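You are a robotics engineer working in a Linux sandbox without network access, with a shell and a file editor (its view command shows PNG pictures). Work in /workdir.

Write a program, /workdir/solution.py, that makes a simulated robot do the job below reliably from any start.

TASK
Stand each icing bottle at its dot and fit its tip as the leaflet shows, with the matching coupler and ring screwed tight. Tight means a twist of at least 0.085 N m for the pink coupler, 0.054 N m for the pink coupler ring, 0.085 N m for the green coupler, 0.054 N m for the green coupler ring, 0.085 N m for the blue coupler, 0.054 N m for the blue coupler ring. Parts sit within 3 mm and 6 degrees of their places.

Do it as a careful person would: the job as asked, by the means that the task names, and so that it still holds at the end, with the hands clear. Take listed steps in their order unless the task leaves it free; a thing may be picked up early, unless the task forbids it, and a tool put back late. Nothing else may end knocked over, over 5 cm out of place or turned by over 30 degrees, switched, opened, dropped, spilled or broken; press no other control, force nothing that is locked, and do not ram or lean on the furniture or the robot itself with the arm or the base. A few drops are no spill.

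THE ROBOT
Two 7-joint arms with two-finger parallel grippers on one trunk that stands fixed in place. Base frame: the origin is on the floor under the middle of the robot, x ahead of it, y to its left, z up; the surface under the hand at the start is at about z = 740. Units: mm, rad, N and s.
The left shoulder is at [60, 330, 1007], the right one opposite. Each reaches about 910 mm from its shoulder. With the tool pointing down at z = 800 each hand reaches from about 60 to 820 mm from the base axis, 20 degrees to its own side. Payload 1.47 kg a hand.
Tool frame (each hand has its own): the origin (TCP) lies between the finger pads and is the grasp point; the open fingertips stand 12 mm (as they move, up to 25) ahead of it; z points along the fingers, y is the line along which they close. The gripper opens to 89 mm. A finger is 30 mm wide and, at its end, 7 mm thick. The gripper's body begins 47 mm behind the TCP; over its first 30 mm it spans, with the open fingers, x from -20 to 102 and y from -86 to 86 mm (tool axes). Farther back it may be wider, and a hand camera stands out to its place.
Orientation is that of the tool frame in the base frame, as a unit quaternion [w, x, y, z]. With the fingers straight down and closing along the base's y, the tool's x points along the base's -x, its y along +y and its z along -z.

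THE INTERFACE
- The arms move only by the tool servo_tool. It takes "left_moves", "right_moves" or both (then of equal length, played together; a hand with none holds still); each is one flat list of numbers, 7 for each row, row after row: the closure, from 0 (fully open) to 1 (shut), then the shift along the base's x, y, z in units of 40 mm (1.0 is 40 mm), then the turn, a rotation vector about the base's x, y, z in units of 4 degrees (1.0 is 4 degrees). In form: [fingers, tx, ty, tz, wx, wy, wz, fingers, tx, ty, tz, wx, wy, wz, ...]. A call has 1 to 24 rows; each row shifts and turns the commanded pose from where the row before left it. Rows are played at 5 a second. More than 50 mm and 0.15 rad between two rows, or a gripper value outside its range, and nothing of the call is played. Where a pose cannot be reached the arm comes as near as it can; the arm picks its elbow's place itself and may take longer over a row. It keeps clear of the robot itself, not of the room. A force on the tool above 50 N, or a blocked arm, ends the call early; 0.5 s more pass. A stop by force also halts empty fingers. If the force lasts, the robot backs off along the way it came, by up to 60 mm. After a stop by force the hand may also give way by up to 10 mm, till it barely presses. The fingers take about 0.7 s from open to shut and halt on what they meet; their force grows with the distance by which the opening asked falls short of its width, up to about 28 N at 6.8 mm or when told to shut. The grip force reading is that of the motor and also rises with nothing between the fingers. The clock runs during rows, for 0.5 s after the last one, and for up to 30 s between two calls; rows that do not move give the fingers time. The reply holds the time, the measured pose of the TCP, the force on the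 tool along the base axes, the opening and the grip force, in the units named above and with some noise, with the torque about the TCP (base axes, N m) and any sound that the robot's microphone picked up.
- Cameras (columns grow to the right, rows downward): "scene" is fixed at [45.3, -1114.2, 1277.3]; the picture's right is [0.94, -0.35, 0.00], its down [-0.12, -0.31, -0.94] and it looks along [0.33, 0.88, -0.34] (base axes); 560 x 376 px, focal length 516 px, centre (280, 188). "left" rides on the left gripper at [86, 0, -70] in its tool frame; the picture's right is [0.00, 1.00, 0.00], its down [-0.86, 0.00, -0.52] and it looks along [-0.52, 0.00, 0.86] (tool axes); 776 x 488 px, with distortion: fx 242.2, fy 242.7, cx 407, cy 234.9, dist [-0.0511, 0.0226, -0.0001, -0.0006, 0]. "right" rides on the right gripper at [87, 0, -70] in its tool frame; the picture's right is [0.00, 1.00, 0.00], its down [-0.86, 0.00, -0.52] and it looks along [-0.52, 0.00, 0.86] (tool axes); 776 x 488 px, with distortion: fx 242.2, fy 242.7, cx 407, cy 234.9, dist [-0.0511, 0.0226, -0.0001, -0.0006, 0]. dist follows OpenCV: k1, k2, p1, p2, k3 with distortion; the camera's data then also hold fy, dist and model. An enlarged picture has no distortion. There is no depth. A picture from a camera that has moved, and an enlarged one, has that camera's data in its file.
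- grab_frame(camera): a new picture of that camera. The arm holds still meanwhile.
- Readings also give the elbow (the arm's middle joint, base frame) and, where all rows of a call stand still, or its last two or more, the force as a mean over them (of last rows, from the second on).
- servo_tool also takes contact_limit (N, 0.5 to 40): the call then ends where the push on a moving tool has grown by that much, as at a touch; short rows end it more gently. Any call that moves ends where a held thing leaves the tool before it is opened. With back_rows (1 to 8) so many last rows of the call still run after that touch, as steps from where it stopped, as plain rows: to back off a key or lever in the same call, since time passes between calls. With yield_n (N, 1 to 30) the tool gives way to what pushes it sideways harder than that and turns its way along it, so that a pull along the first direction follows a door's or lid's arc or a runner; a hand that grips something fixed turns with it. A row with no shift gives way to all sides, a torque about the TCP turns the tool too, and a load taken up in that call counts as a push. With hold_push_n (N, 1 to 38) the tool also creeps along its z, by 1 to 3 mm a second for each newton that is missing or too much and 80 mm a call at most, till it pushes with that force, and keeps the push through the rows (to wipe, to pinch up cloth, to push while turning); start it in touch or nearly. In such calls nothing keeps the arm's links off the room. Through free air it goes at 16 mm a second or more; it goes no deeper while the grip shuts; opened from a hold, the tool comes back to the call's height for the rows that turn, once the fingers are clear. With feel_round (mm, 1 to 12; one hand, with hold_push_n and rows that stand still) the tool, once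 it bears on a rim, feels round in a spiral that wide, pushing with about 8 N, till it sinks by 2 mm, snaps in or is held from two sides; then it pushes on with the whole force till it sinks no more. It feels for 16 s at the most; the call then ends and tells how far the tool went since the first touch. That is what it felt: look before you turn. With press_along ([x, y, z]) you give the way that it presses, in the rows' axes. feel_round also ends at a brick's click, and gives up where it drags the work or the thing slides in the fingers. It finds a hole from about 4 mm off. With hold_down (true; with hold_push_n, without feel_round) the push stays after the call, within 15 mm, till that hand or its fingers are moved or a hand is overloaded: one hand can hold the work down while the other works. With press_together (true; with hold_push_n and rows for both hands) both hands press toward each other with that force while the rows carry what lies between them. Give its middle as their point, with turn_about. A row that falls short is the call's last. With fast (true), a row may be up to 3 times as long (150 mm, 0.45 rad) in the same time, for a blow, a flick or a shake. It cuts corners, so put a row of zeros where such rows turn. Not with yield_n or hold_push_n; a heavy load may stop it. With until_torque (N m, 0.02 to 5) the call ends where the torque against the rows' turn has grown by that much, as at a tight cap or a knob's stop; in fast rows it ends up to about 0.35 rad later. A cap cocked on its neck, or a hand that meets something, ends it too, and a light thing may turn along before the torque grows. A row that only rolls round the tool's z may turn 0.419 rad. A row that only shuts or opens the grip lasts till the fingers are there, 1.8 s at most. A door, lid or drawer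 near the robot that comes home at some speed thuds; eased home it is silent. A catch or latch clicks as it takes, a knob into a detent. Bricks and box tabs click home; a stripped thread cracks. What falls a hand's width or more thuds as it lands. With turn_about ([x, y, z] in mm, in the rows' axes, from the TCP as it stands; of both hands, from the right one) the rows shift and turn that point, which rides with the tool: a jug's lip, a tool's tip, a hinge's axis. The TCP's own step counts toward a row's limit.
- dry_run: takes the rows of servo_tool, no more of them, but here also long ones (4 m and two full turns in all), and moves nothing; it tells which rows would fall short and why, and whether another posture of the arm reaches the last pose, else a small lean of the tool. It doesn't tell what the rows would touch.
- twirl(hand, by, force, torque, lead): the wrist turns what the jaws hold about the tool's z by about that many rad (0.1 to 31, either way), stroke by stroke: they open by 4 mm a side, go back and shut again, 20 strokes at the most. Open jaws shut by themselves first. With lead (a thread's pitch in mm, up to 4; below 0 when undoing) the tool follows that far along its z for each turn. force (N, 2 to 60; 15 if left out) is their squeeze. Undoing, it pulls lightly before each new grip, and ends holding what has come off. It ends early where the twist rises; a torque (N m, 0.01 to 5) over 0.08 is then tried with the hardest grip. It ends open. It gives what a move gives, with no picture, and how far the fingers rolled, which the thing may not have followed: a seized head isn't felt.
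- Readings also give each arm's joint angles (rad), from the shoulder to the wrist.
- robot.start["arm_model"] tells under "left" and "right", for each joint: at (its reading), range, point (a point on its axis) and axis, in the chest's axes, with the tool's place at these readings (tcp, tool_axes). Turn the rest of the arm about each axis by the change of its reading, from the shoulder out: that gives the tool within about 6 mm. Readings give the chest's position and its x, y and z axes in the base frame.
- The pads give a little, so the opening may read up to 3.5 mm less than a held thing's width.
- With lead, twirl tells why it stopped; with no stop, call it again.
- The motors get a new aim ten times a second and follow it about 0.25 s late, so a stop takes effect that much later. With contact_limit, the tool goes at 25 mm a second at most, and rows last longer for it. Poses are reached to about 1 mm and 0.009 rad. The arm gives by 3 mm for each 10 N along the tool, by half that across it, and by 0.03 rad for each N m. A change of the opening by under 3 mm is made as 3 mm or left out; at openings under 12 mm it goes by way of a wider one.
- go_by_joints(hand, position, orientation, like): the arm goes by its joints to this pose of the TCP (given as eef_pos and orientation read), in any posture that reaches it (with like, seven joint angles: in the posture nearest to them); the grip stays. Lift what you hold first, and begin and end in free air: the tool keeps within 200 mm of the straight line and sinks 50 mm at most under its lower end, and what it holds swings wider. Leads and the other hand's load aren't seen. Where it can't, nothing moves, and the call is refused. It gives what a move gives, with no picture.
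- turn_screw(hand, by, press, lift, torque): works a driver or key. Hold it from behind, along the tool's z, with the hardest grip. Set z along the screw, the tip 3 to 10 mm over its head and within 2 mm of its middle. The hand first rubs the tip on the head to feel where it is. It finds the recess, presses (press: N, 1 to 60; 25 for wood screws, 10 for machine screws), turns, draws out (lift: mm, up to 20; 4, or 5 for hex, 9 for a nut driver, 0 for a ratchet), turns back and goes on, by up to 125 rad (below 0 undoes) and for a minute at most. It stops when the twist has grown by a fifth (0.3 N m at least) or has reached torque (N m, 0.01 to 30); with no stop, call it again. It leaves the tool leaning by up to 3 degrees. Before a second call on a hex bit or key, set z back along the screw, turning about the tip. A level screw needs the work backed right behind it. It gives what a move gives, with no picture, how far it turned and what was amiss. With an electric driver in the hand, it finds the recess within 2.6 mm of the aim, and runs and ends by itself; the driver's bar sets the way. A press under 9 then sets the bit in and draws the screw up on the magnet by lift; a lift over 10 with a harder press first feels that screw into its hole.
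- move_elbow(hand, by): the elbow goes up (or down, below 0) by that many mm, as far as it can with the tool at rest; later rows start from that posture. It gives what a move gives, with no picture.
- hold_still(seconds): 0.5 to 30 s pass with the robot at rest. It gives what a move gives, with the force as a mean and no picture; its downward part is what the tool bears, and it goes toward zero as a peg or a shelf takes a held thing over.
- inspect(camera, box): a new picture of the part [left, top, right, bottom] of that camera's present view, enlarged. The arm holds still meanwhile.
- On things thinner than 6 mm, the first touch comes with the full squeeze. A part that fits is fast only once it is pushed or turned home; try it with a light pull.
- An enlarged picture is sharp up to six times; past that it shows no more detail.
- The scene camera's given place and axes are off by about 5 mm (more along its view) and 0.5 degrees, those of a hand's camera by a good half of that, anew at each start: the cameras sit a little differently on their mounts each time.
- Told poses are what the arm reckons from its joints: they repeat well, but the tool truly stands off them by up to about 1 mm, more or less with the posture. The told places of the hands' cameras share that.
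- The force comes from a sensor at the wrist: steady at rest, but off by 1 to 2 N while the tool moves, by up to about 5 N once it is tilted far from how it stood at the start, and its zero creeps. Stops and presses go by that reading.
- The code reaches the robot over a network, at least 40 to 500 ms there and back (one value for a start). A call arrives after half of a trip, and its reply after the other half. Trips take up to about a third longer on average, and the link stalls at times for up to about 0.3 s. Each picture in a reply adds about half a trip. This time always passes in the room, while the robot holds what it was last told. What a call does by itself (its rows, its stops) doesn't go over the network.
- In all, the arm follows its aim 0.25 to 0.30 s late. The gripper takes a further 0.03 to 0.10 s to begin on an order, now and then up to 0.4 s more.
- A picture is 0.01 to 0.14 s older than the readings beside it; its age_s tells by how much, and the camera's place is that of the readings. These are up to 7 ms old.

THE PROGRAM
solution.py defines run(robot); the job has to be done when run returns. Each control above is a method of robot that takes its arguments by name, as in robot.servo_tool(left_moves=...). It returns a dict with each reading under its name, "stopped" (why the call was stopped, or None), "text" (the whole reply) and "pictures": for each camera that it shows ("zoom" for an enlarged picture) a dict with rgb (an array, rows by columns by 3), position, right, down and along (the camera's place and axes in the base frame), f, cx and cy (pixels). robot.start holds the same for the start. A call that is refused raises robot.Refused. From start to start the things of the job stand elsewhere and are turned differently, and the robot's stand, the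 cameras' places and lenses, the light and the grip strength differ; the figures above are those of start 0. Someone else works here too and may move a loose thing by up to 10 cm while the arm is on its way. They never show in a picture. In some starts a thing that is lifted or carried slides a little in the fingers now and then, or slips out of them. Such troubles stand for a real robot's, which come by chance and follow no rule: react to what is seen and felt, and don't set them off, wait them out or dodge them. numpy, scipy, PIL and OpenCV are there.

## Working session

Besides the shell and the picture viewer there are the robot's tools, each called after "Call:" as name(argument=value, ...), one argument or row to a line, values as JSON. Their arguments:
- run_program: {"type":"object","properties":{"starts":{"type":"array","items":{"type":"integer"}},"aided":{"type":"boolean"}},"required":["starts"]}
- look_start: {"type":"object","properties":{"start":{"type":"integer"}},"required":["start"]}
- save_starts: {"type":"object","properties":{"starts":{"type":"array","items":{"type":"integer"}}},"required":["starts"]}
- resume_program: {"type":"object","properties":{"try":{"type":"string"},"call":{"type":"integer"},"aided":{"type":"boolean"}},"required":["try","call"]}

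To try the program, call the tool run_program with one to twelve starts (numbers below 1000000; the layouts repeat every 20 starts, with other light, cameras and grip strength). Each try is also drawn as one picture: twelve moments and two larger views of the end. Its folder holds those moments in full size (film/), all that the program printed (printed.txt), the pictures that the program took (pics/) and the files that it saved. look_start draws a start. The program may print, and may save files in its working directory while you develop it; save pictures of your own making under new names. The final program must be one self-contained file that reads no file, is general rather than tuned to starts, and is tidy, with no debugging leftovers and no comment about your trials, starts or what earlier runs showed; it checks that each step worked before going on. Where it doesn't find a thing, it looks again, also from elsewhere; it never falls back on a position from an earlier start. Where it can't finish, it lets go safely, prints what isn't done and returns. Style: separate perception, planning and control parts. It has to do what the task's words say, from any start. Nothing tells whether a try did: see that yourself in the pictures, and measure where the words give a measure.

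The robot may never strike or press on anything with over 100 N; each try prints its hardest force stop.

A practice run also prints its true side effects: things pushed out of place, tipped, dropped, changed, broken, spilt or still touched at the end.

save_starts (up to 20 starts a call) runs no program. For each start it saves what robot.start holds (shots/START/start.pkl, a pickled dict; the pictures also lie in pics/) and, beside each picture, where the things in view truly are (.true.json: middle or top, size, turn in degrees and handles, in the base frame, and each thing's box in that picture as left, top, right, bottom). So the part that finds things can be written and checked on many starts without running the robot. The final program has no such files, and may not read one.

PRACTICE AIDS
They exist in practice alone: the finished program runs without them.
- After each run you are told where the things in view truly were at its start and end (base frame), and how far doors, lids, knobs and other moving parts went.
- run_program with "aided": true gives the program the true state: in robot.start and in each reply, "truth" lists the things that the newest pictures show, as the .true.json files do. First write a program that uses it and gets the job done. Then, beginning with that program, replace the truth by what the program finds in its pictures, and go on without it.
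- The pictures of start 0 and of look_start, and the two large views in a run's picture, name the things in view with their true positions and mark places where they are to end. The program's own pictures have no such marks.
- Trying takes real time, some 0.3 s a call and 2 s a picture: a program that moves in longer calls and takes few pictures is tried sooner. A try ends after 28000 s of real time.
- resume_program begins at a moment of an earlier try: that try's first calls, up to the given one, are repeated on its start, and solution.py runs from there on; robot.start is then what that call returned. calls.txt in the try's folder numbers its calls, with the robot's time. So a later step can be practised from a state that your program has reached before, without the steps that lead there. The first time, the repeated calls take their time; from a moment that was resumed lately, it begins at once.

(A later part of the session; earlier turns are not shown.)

View /workdir/view/a.png

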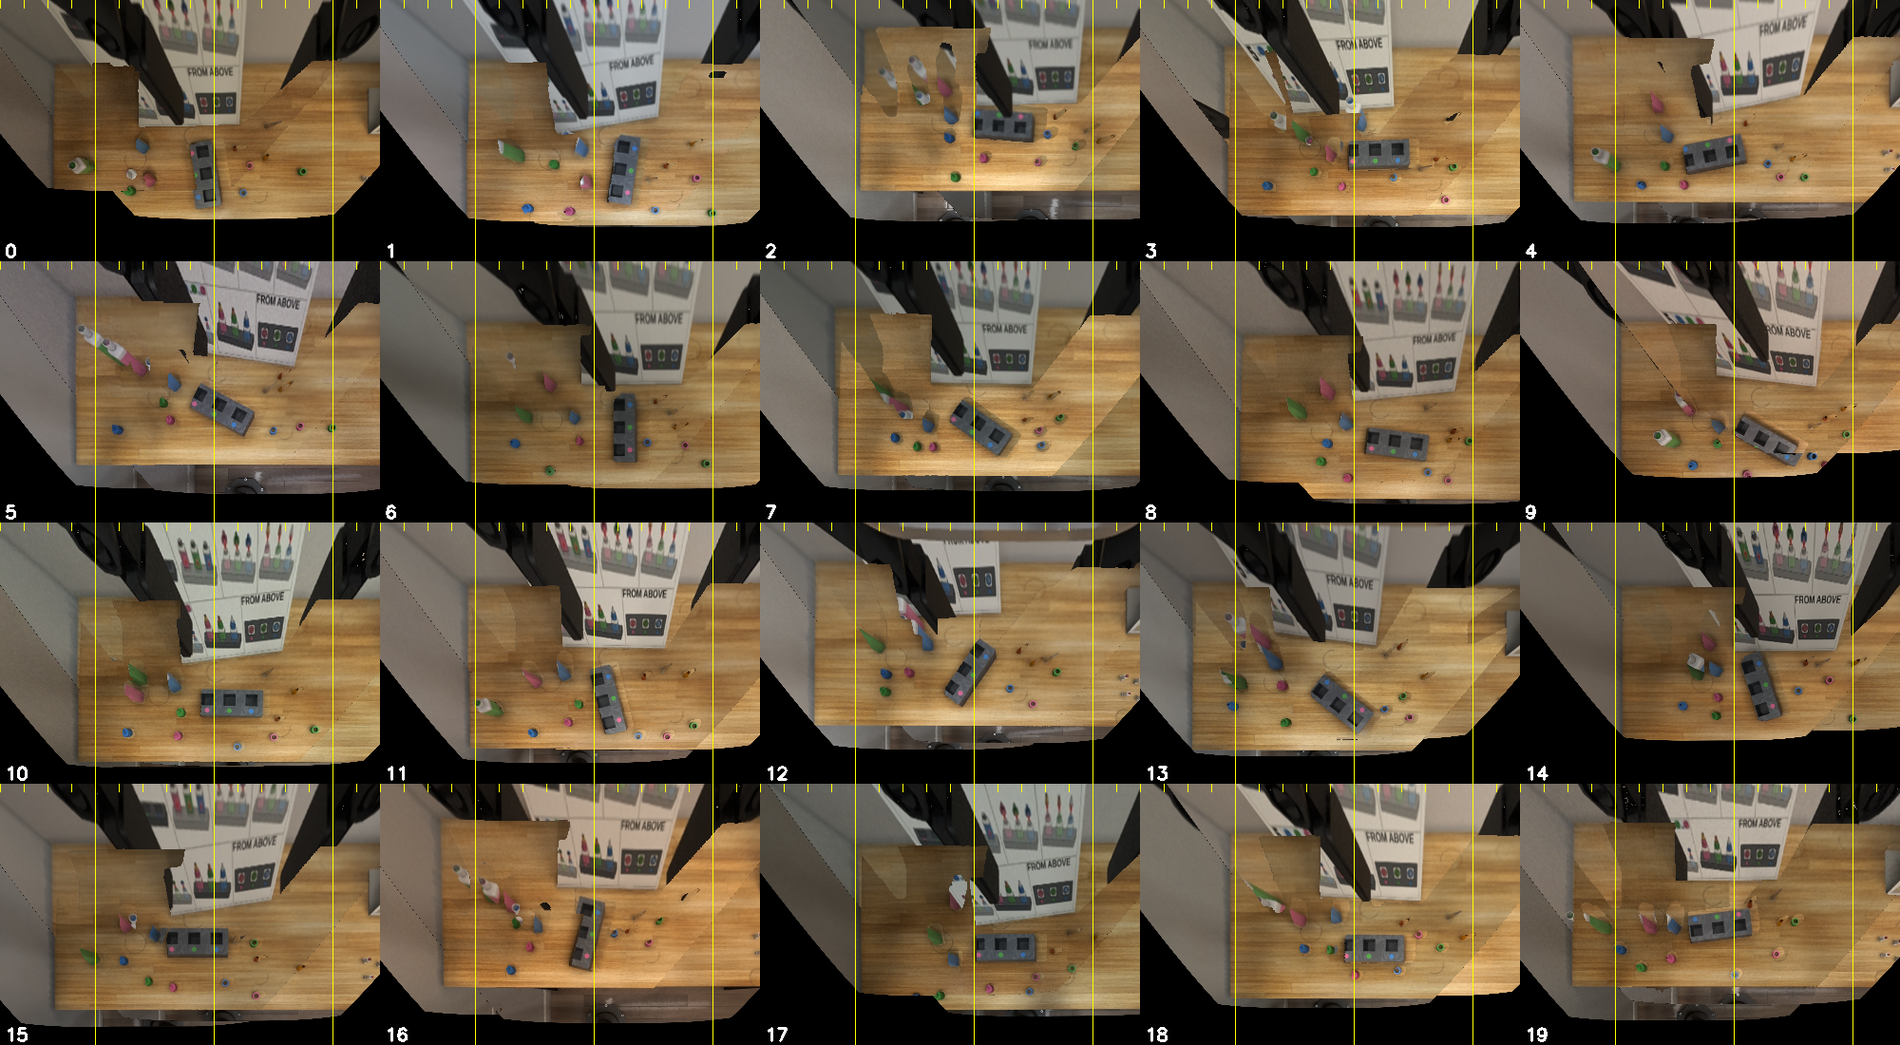

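```bash
cd /workdir; ls -la . dev tools src runs view
```

```text
.:
total 52
drwxr-xr-x 10 agent agent 4096 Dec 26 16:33 .
drwxr-xr-x 22 root  root  4096 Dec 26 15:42 ..
drwxr-xr-x  2 agent agent 4096 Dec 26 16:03 dev
drwxr-xr-x  2 agent agent 4096 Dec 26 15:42 pics
drwxr-xr-x 21 agent agent 4096 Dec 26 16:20 runs
drwxr-xr-x 22 agent agent 4096 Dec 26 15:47 shots
-rw-r--r--  1 agent agent 4505 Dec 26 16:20 solution.py
drwxr-xr-x  2 agent agent 4096 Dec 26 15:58 src
drwxr-xr-x  3 agent agent 4096 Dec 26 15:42 start0
drwxr-xr-x  2 agent agent 4096 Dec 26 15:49 tools
drwxr-xr-x  2 agent agent 4096 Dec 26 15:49 view

dev:
total 24
drwxr-xr-x  2 agent agent 4096 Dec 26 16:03 .
drwxr-xr-x 10 agent agent 4096 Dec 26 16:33 ..
-rw-r--r--  1 agent agent 3720 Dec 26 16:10 lib0.py
-rw-r--r--  1 agent agent 1010 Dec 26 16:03 rect.py
-rw-r--r--  1 agent agent 4942 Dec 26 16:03 vis0.py

runs:
total 84
drwxr-xr-x 21 agent agent 4096 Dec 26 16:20 .
drwxr-xr-x 10 agent agent 4096 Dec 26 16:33 ..
drwxr-xr-x  4 agent agent 4096 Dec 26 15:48 002_start8
drwxr-xr-x  4 agent agent 4096 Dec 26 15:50 003_start104
drwxr-xr-x  4 agent agent 4096 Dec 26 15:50 003_start125
drwxr-xr-x  4 agent agent 4096 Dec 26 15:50 003_start146
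drwxr-xr-x  4 agent agent 4096 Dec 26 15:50 003_start167
drwxr-xr-x  4 agent agent 4096 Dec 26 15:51 003_start188
drwxr-xr-x  4 agent agent 4096 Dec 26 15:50 003_start20
drwxr-xr-x  4 agent agent 4096 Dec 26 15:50 003_start209
drwxr-xr-x  4 agent agent 4096 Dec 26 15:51 003_start230
drwxr-xr-x  4 agent agent 4096 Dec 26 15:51 003_start253
drwxr-xr-x  4 agent agent 4096 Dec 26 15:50 003_start41
drwxr-xr-x  4 agent agent 4096 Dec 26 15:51 003_start62
drwxr-xr-x  4 agent agent 4096 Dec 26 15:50 003_start83
drwxr-xr-x  3 agent agent 4096 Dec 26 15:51 004_start2
drwxr-xr-x  4 agent agent 4096 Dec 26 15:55 005_start0
drwxr-xr-x  4 agent agent 4096 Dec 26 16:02 006_start0
drwxr-xr-x  4 agent agent 4096 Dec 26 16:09 007_start0
drwxr-xr-x  4 agent agent 4096 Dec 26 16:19 008_start0
drwxr-xr-x  4 agent agent 4096 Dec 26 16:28 009_start0

src:
total 8
drwxr-xr-x  2 agent agent 4096 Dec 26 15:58 .
drwxr-xr-x 10 agent agent 4096 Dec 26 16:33 ..

tools:
total 16
drwxr-xr-x  2 agent agent 4096 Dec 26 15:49 .
drwxr-xr-x 10 agent agent 4096 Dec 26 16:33 ..
-rw-r--r--  1 agent agent  622 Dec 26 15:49 mont.py
-rw-r--r--  1 agent agent  263 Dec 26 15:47 truth.py

view:
total 10492
drwxr-xr-x  2 agent agent    4096 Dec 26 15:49 .
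drwxr-xr-x 10 agent agent    4096 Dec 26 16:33 ..
-rw-r--r--  1 agent agent 2436429 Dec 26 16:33 a.png
-rw-r--r--  1 agent agent 1767802 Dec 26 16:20 b.png
-rw-r--r--  1 agent agent   21454 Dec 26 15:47 layouts.txt
-rw-r--r--  1 agent agent 3838079 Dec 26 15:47 scenes0.png
-rw-r--r--  1 agent agent 2659031 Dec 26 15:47 scenes1.png
```

```bash
cd /workdir; cat dev/lib0.py dev/vis0.py dev/rect.py tools/truth.py tools/mont.py; cat solution.py | head -150
```

```text
import numpy as np, pickle, time, math
from scipy.spatial.transform import Rotation as Rot
LOG=[]
def rotv(v): return Rot.from_rotvec(v).as_matrix()
def logR(R): return Rot.from_matrix(R).as_rotvec()
def R_of(r,h):
    w,x,y,z=r[h+'_orientation']; return Rot.from_quat([x,y,z,w]).as_matrix()
def down(yaw,tilt=0): return rotv([0,0,yaw])@rotv([0,-tilt,0])@np.diag([-1.,1,-1])
def ahead(w): return 12+math.sqrt(55**2-(w/2-8.98)**2)-42.04
class B:
    def __init__(s,robot):
        s.robot=robot; s.r=robot.start; s.g={h:max(0,1-s.r[h+'_width']/88.9) for h in ('left','right')}; s.p={}; s.R={}
        s.T={}
        s.note(s.r)
        for h in s.g: s.sync(h)
    def note(s,r):
        for t in r.get('truth',[]) or []: s.T[t['name']]=t
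    def sync(s,h): s.p[h]=np.array(s.r[h+'_eef_pos']); s.R[h]=R_of(s.r,h)
    def call(s,name,**k):
        r=getattr(s.robot,name)(**k)
        if 'left_eef_pos' in r: s.r=r
        s.note(r)
        if r['stopped']: print('STOP',name,r['stopped'])
        return r
    def show(s,h,tag=''):
        r=s.r
        extra=[l for l in r['text'].split('\n') if not l.startswith(('time','left_','right_','chest','left joints','right joints'))]
        print(tag,'t',r['time'],r[h+'_eef_pos'],'err',np.round(r[h+'_eef_pos']-s.p[h],1),np.round(logR(R_of(r,h)@s.R[h].T),3),'F',r[h+'_wrist_force'],'M',r[h+'_torque'],'w',r[h+'_width'],r[h+'_finger_force'],'q7',r[h+'_joint angles'][6],extra or '')
    def move(s,h,p,R=None,rv=None,step=35,still=0,**kw):
        if rv is None: rv=logR(R@s.R[h].T) if R is not None else np.zeros(3)
        rv=np.array(rv,float); d=np.array(p)-s.p[h]
        n=int(max(1,np.ceil(np.linalg.norm(d)/step),np.ceil(np.linalg.norm(rv)/0.14)))
        rows=[[s.g[h],*(d/n/40),*(np.degrees(rv)/n/4)]]*n+[[s.g[h],0,0,0,0,0,0]]*still
        s.p[h]=s.p[h]+d; s.R[h]=rotv(rv)@s.R[h]
        for i in range(0,len(rows),24):
            r=s.call('servo_tool',**{h+'_moves':[float(x) for row in rows[i:i+24] for x in row]},**kw)
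            if r['stopped']: s.show(h,'stopped'); s.sync(h); break
        return r
    def grip(s,h,w):
        s.g[h]=float(np.clip(1-w/88.9,0,1))
        return s.call('servo_tool',**{h+'_moves':[s.g[h],0,0,0,0,0,0]})
    def keep(s,h,pic,tag): LOG.append(dict(h=h,tag=tag,pos=s.r[h+'_eef_pos'],q=s.r[h+'_orientation'],w=s.r[h+'_width'],pic=dict(pic),truth=dict(s.T)))
    def frame(s,h,tag=''):
        pic=s.call('grab_frame',camera=h)['pictures'][h]; s.keep(h,pic,tag); return pic
    def zoom(s,h,P,hf,tag='',cam=None):
        st=s.robot.start; 
        if cam=='scene':
            p=st['pictures']['scene']; d=np.array(P)-p['position']; z=d@p['along']; u,v=p['cx']+p['f']*d@p['right']/z,p['cy']+p['f']*d@p['down']/z; a=hf*p['f']/z
        else:
            d=R_of(s.r,h).T@(np.array(P)-s.r[h+'_eef_pos'])-[86.3,0,-70]
            z=d@[-.516,0,.8566]; x,y=d[1]/z,d@[-.8566,0,-.516]/z
            r2=x*x+y*y; k=1-.0511*r2+.0226*r2*r2
            u,v=407+242.2*x*k,234.9+242.7*y*k; a=hf*242/z
        try: r=s.call('inspect',camera=cam or h,box=[int(u-a),int(v-a),int(u+a),int(v+a)])
        except s.robot.Refused as e: print('refused',e); return
        s.keep(h,r['pictures']['zoom'],tag)
    def c(s,n): return np.array(s.T[n]['centre'])
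def save(): pickle.dump(LOG,open('log.pkl','wb'))
def fine(b,h,p,R=None,n=3):
    if R is None: R=b.R[h]
    b.move(h,p,R,still=2)
    for i in range(n):
        e=np.array(p)-b.r[h+'_eef_pos']
        if np.abs(e).max()<0.3: break
        b.move(h,b.p[h]+e*0.6,still=2)
    b.show(h,'fine e=%s'%np.round(np.array(p)-b.r[h+'_eef_pos'],1))
def tr(b,*ns):
    b.call('grab_frame',camera='scene')
    for n in ns:
        t=b.T[n]; print('TRUTH',n,t['centre'],t['yaw'],t['tilt'],t['foot_top_z'])
import numpy as np, cv2, pickle, itertools
from scipy.spatial.transform import Rotation as Rot
from scipy.optimize import least_squares
TABLE=740.
def rotv(v): return cv2.Rodrigues(np.asarray(v,float))[0]
class View:
    def __init__(s,pic,fix=np.zeros(6)):
        s.rgb=pic['rgb']; s.f=np.array([pic['f'],pic.get('fy',pic['f'])]); s.c=np.array([pic['cx'],pic['cy']])-.5
        s.dist=pic.get('dist')
        U,_,Vt=np.linalg.svd(np.column_stack([pic['right'],pic['down'],pic['along']])); s.R0=U@Vt; s.t0=np.array(pic['position'],float)
        s.set(fix)
    def set(s,fix): s.R=s.R0@rotv(fix[3:]); s.t=s.t0+s.R0@fix[:3]
    def project(s,P):
        q=(np.asarray(P,float)-s.t)@s.R; xy=q[...,:2]/np.maximum(q[...,2:],1)
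        if s.dist is not None:
            k1,k2,p1,p2,k3=s.dist; x,y=xy[...,0],xy[...,1]; r2=x*x+y*y; k=1+r2*(k1+r2*(k2+r2*k3))
            xy=np.stack([x*k+2*p1*x*y+p2*(r2+2*x*x),y*k+p1*(r2+2*y*y)+2*p2*x*y],-1)
        return xy*s.f+s.c
    def local(s,uv):
        xy=(np.asarray(uv,float)-s.c)/s.f
        if s.dist is not None:
            xy=cv2.undistortPointsIter(xy.reshape(-1,1,2),np.eye(3),np.array(s.dist),None,None,(3,30,1e-7)).reshape(xy.shape)
        return np.concatenate([xy,np.ones_like(xy[...,:1])],-1)
    def on_plane(s,uv,z):
        d=s.local(uv)@s.R.T; return s.t+d*((z-s.t[2])/d[...,2:])
def grain(v):
    g=np.log(v.rgb.astype('f4').sum(2)+20)
    return cv2.GaussianBlur(g,(0,0),0.8)
def woodmask(v):
    r,g,b=cv2.GaussianBlur(v.rgb.astype('f4'),(0,0),1.2).transpose(2,0,1)+4
    a=np.log(r/g); c=np.log(g/b)
    m=(a>0.05)&(a<0.65)&(c>0.25)&(c<1.3)&(r>50)
    return cv2.erode(m.astype('u1'),np.ones((5,5),'u1'))
def calibrate(views,verbose=True):
    c=np.mean([v.t0[:2] for v in views],0); H=420
    X,Y=np.meshgrid(np.arange(-H,H)+c[0],np.arange(-H,H)+c[1],indexing='xy'); G=np.dstack([X,Y,np.full_like(X,TABLE)])
    fix=np.zeros(6); 
    for reach in (16,4):
        tops=[]
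        for v in views:
            v.set(fix); uv=v.project(G).astype('f4')
            top=cv2.remap(grain(v),uv,None,cv2.INTER_LINEAR); ok=cv2.remap(woodmask(v),uv,None,cv2.INTER_NEAREST)
            depth=(G-v.t)@v.R[:,2]; ok&=(depth>50)&(np.linalg.norm(G-v.t,axis=2)<1.7*(v.t[2]-TABLE))
            top=cv2.GaussianBlur(top,(0,0),1.0)-cv2.GaussianBlur(top,(0,0),5)
            tops.append((top,cv2.erode(ok,np.ones((53,53),'u1'),borderValue=0)))
        M=[]
        for i,j in itertools.combinations(range(len(views)),2):
            (a,oa),(b,ob)=tops[i],tops[j]; n=22
            for y in range(60,2*H-60,30):
                for x in range(60,2*H-60,30):
                    if not(oa[y,x] and ob[y,x]): continue
                    s=cv2.matchTemplate(b[y-n-reach:y+n+reach+1,x-n-reach:x+n+reach+1],a[y-n:y+n+1,x-n:x+n+1],cv2.TM_CCOEFF_NORMED)
                    _,top,_,(px,py)=cv2.minMaxLoc(s)
                    if top<0.6 or min(px,py)==0 or max(px,py)==2*reach: continue
                    w=s[py-1:py+2,px-1:px+2].astype(float); g=np.array([w[1,2]-w[1,0],w[2,1]-w[0,1]])/2
                    hxy=(w[2,2]+w[0,0]-w[0,2]-w[2,0])/4
                    Hs=-np.array([[w[1,2]+w[1,0]-2*w[1,1],hxy],[hxy,w[2,1]+w[0,1]-2*w[1,1]]])
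                    if np.linalg.eigvalsh(Hs)[0]<1e-3: continue
                    d=np.linalg.solve(Hs,g)+[px-reach,py-reach]
                    M.append((i,j,views[i].local(views[i].project(G[y,x])),views[j].local(views[j].project(G[y,x]+[*d,0])),np.linalg.cholesky(Hs/(1.02-top)).T))
        I,J,A,Bq,W=(np.array(k) for k in zip(*M)); n=len(views)
        R0=np.array([v.R0 for v in views]); t0=np.array([v.t0 for v in views])
        def res(p):
            e=p[6:].reshape(n,6)
            R=Rot.from_rotvec(e[:,3:]*0.0006).as_matrix()@R0@rotv(p[3:6]); t=t0+R0@p[:3]+e[:,:3]*0.15
            def hit(k,d):
                d=np.einsum('nij,nj->ni',R[k],d); return (t[k]+d*((TABLE-t[k,2:])/d[:,2:]))[:,:2]
            r=np.einsum('nij,nj->ni',W,hit(I,A)-hit(J,Bq)).ravel()/0.15
            r=np.sign(r)*np.sqrt(np.log1p(r*r))
            return np.r_[r*0.5,p[:3]/5,p[3:6]/0.01,p[6:]]
        def res0(p): return res(np.r_[p,np.zeros(6*n)])
        p=least_squares(res0,fix,x_scale=[1,1,1,.003,.003,.003]).x
        sol=least_squares(res,np.r_[p,np.zeros(6*n)],x_scale=np.r_[[1,1,1,.003,.003,.003],np.ones(6*n)])
        fix=sol.x[:6]; C=np.linalg.inv(sol.jac.T@sol.jac)
        if verbose: print(len(M),np.round(p[:3],2),np.round(fix[:3],2),np.round(fix[3:]*1000,1),'med',np.round(np.median(abs(sol.fun[:2*len(M)]))*2,2),'sd',np.round(np.sqrt(np.diag(C)[:6])*[1,1,1,1e3,1e3,1e3],2),'nuis',np.round(sol.x[6:].std(),2))
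    return fix
if __name__=='__main__':
    import time
    L=pickle.load(open('/workdir/runs/006_start0/log.pkl','rb'))
    for h in ('right','left'):
        V=[View(e['pic']) for e in L if e['h']==h and e['tag']=='cal']
        t=time.time(); print(h,list(np.round(calibrate(V),5)),time.time()-t)
        calibrate(V[:4]); calibrate(V[2:])
import sys; sys.path[:0]=['/workdir/dev','/workdir/tools']
from vis0 import *
from mont import mont
def plane(v,o,ex,ey,xr,yr,s,grid=5):
    X,Y=np.meshgrid(np.arange(xr[0]*s,xr[1]*s)/s,np.arange(yr[1]*s,yr[0]*s,-1)/s)
    G=np.array(o,float)+X[...,None]*np.array(ex)+Y[...,None]*np.array(ey)
    im=cv2.remap(v.rgb,v.project(G).astype('f4'),None,cv2.INTER_CUBIC)
    im=np.clip(im*1.25,0,255).astype('u1'); ov=im.copy()
    for x in range(-300,300,grid):
        cv2.line(ov,(int((x-xr[0])*s),0),(int((x-xr[0])*s),9999),(0,255,255),1); cv2.line(ov,(0,int((yr[1]-x)*s)),(9999,int((yr[1]-x)*s)),(0,255,255),1)
    im=cv2.addWeighted(im,.7,ov,.3,0)
    for x in range(-300,300,grid):
        cv2.putText(im,str(x),(int((x-xr[0])*s)+1,10),0,.35,(255,255,255)); cv2.putText(im,str(x),(0,int((yr[1]-x)*s)-1),0,.35,(255,255,255))
    return im
def side(v,c,xr,yr,s,grid=5):
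    d=np.array([*(np.array(c[:2])-v.t[:2]),0]); d/=np.linalg.norm(d)
    return plane(v,[c[0],c[1],c[2]],[d[1],-d[0],0],[0,0,1],xr,yr,s,grid)
import json,glob,pickle
def truth(s):
    T={}
    for f in glob.glob(f'/workdir/shots/{s}/pics/*.true.json'):
        for t in json.load(open(f))['things']: T[t['name']]=t
    return T
def start(s): return pickle.load(open(f'/workdir/shots/{s}/start.pkl','rb'))
import sys
from PIL import Image
def mont(files,out,cols=3,scale=1.0,rot=False):
    ims=[Image.open(f).convert('RGB') if isinstance(f,str) else Image.fromarray(f) for f in files]
    if rot: ims=[i.rotate(180) for i in ims]
    w=max(i.width for i in ims); h=max(i.height for i in ims)
    rows=(len(ims)+cols-1)//cols
    M=Image.new('RGB',(w*cols,h*rows))
    for k,i in enumerate(ims): M.paste(i,((k%cols)*w,(k//cols)*h))
    if scale!=1: M=M.resize((int(M.width*scale),int(M.height*scale)),Image.LANCZOS)
    M.save(out)
if __name__=='__main__':
    mont(sys.argv[4:],sys.argv[1],int(sys.argv[2]),float(sys.argv[3]))
import numpy as np, pickle, time, math
from scipy.spatial.transform import Rotation as Rot
LOG=[]
def rotv(v): return Rot.from_rotvec(v).as_matrix()
def logR(R): return Rot.from_matrix(R).as_rotvec()
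def R_of(r,h):
    w,x,y,z=r[h+'_orientation']; return Rot.from_quat([x,y,z,w]).as_matrix()
def down(yaw,tilt=0): return rotv([0,0,yaw])@rotv([0,-tilt,0])@np.diag([-1.,1,-1])
def ahead(w): return 12+math.sqrt(55**2-(w/2-8.98)**2)-42.04
class B:
    def __init__(s,robot):
        s.robot=robot; s.r=robot.start; s.g={h:max(0,1-s.r[h+'_width']/88.9) for h in ('left','right')}; s.p={}; s.R={}
        s.T={}
        s.note(s.r)
        for h in s.g: s.sync(h)
    def note(s,r):
        for t in r.get('truth',[]) or []: s.T[t['name']]=t
    def sync(s,h): s.p[h]=np.array(s.r[h+'_eef_pos']); s.R[h]=R_of(s.r,h)
    def call(s,name,**k):
        r=getattr(s.robot,name)(**k)
        if 'left_eef_pos' in r: s.r=r
        s.note(r)
        if r['stopped']: print('STOP',name,r['stopped'])
        return r
    def show(s,h,tag=''):
        r=s.r
        extra=[l for l in r['text'].split('\n') if not l.startswith(('time','left_','right_','chest','left joints','right joints'))]
        print(tag,'t',r['time'],r[h+'_eef_pos'],'err',np.round(r[h+'_eef_pos']-s.p[h],1),np.round(logR(R_of(r,h)@s.R[h].T),3),'F',r[h+'_wrist_force'],'M',r[h+'_torque'],'w',r[h+'_width'],r[h+'_finger_force'],'q7',r[h+'_joint angles'][6],extra or '')
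    def move(s,h,p,R=None,rv=None,step=35,still=0,**kw):
        if rv is None: rv=logR(R@s.R[h].T) if R is not None else np.zeros(3)
        rv=np.array(rv,float); d=np.array(p)-s.p[h]
        n=int(max(1,np.ceil(np.linalg.norm(d)/step),np.ceil(np.linalg.norm(rv)/0.14)))
        rows=[[s.g[h],*(d/n/40),*(np.degrees(rv)/n/4)]]*n+[[s.g[h],0,0,0,0,0,0]]*still
        s.p[h]=s.p[h]+d; s.R[h]=rotv(rv)@s.R[h]
        for i in range(0,len(rows),24):
            r=s.call('servo_tool',**{h+'_moves':[float(x) for row in rows[i:i+24] for x in row]},**kw)
            if r['stopped']: s.show(h,'stopped'); s.sync(h); break
        return r
    def grip(s,h,w):
        s.g[h]=float(np.clip(1-w/88.9,0,1))
        return s.call('servo_tool',**{h+'_moves':[s.g[h],0,0,0,0,0,0]})
    def keep(s,h,pic,tag): LOG.append(dict(h=h,tag=tag,pos=s.r[h+'_eef_pos'],q=s.r[h+'_orientation'],w=s.r[h+'_width'],pic=dict(pic),truth=dict(s.T)))
    def frame(s,h,tag=''):
        pic=s.call('grab_frame',camera=h)['pictures'][h]; s.keep(h,pic,tag); return pic
    def zoom(s,h,P,hf,tag='',cam=None):
        st=s.robot.start; 
        if cam=='scene':
            p=st['pictures']['scene']; d=np.array(P)-p['position']; z=d@p['along']; u,v=p['cx']+p['f']*d@p['right']/z,p['cy']+p['f']*d@p['down']/z; a=hf*p['f']/z
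        else:
            d=R_of(s.r,h).T@(np.array(P)-s.r[h+'_eef_pos'])-[86.3,0,-70]
            z=d@[-.516,0,.8566]; x,y=d[1]/z,d@[-.8566,0,-.516]/z
            r2=x*x+y*y; k=1-.0511*r2+.0226*r2*r2
            u,v=407+242.2*x*k,234.9+242.7*y*k; a=hf*242/z
        try: r=s.call('inspect',camera=cam or h,box=[int(u-a),int(v-a),int(u+a),int(v+a)])
        except s.robot.Refused as e: print('refused',e); return
        s.keep(h,r['pictures']['zoom'],tag)
    def c(s,n): return np.array(s.T[n]['centre'])
def save(): pickle.dump(LOG,open('log.pkl','wb'))
def fine(b,h,p,R=None,n=3):
    if R is None: R=b.R[h]
    b.move(h,p,R,still=2)
    for i in range(n):
        e=np.array(p)-b.r[h+'_eef_pos']
        if np.abs(e).max()<0.3: break
        b.move(h,b.p[h]+e*0.6,still=2)
    b.show(h,'fine e=%s'%np.round(np.array(p)-b.r[h+'_eef_pos'],1))
def tr(b,*ns):
    b.call('grab_frame',camera='scene')
    for n in ns:
        t=b.T[n]; print('TRUTH',n,t['centre'],t['yaw'],t['tilt'],t['foot_top_z'])
def sweep(b,h,n,d,tag):
    out=[]
    for i in range(n):
        r=b.move(h,b.p[h],rv=[0,0,d],still=4)
        out.append((r[h+'_joint angles'][6],r[h+'_torque'][2]))
        ex=[l for l in r['text'].split('\n') if not l.startswith(('time','left_','right_','chest','left joints','right joints'))]
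        if ex: print(ex)
    print(tag,' '.join('%.3f:%.2f'%o for o in out)); tr(b,'green coupler ring','green coupler','green icing bottle','icing bottle stand')
def run(robot):
    b=B(robot); h='right'
    b.grip(h,0)
    sweep(b,h,16,0.02,'undo after 0.075')
    r=b.call('twirl',hand=h,by=3,force=15,torque=0.11,lead=3); b.sync(h); b.show(h,'twirl'); b.grip(h,0); tr(b,'green coupler ring','green coupler')
    sweep(b,h,16,0.02,'undo after 0.11')
    sweep(b,h,40,-0.02,'tighten')
```

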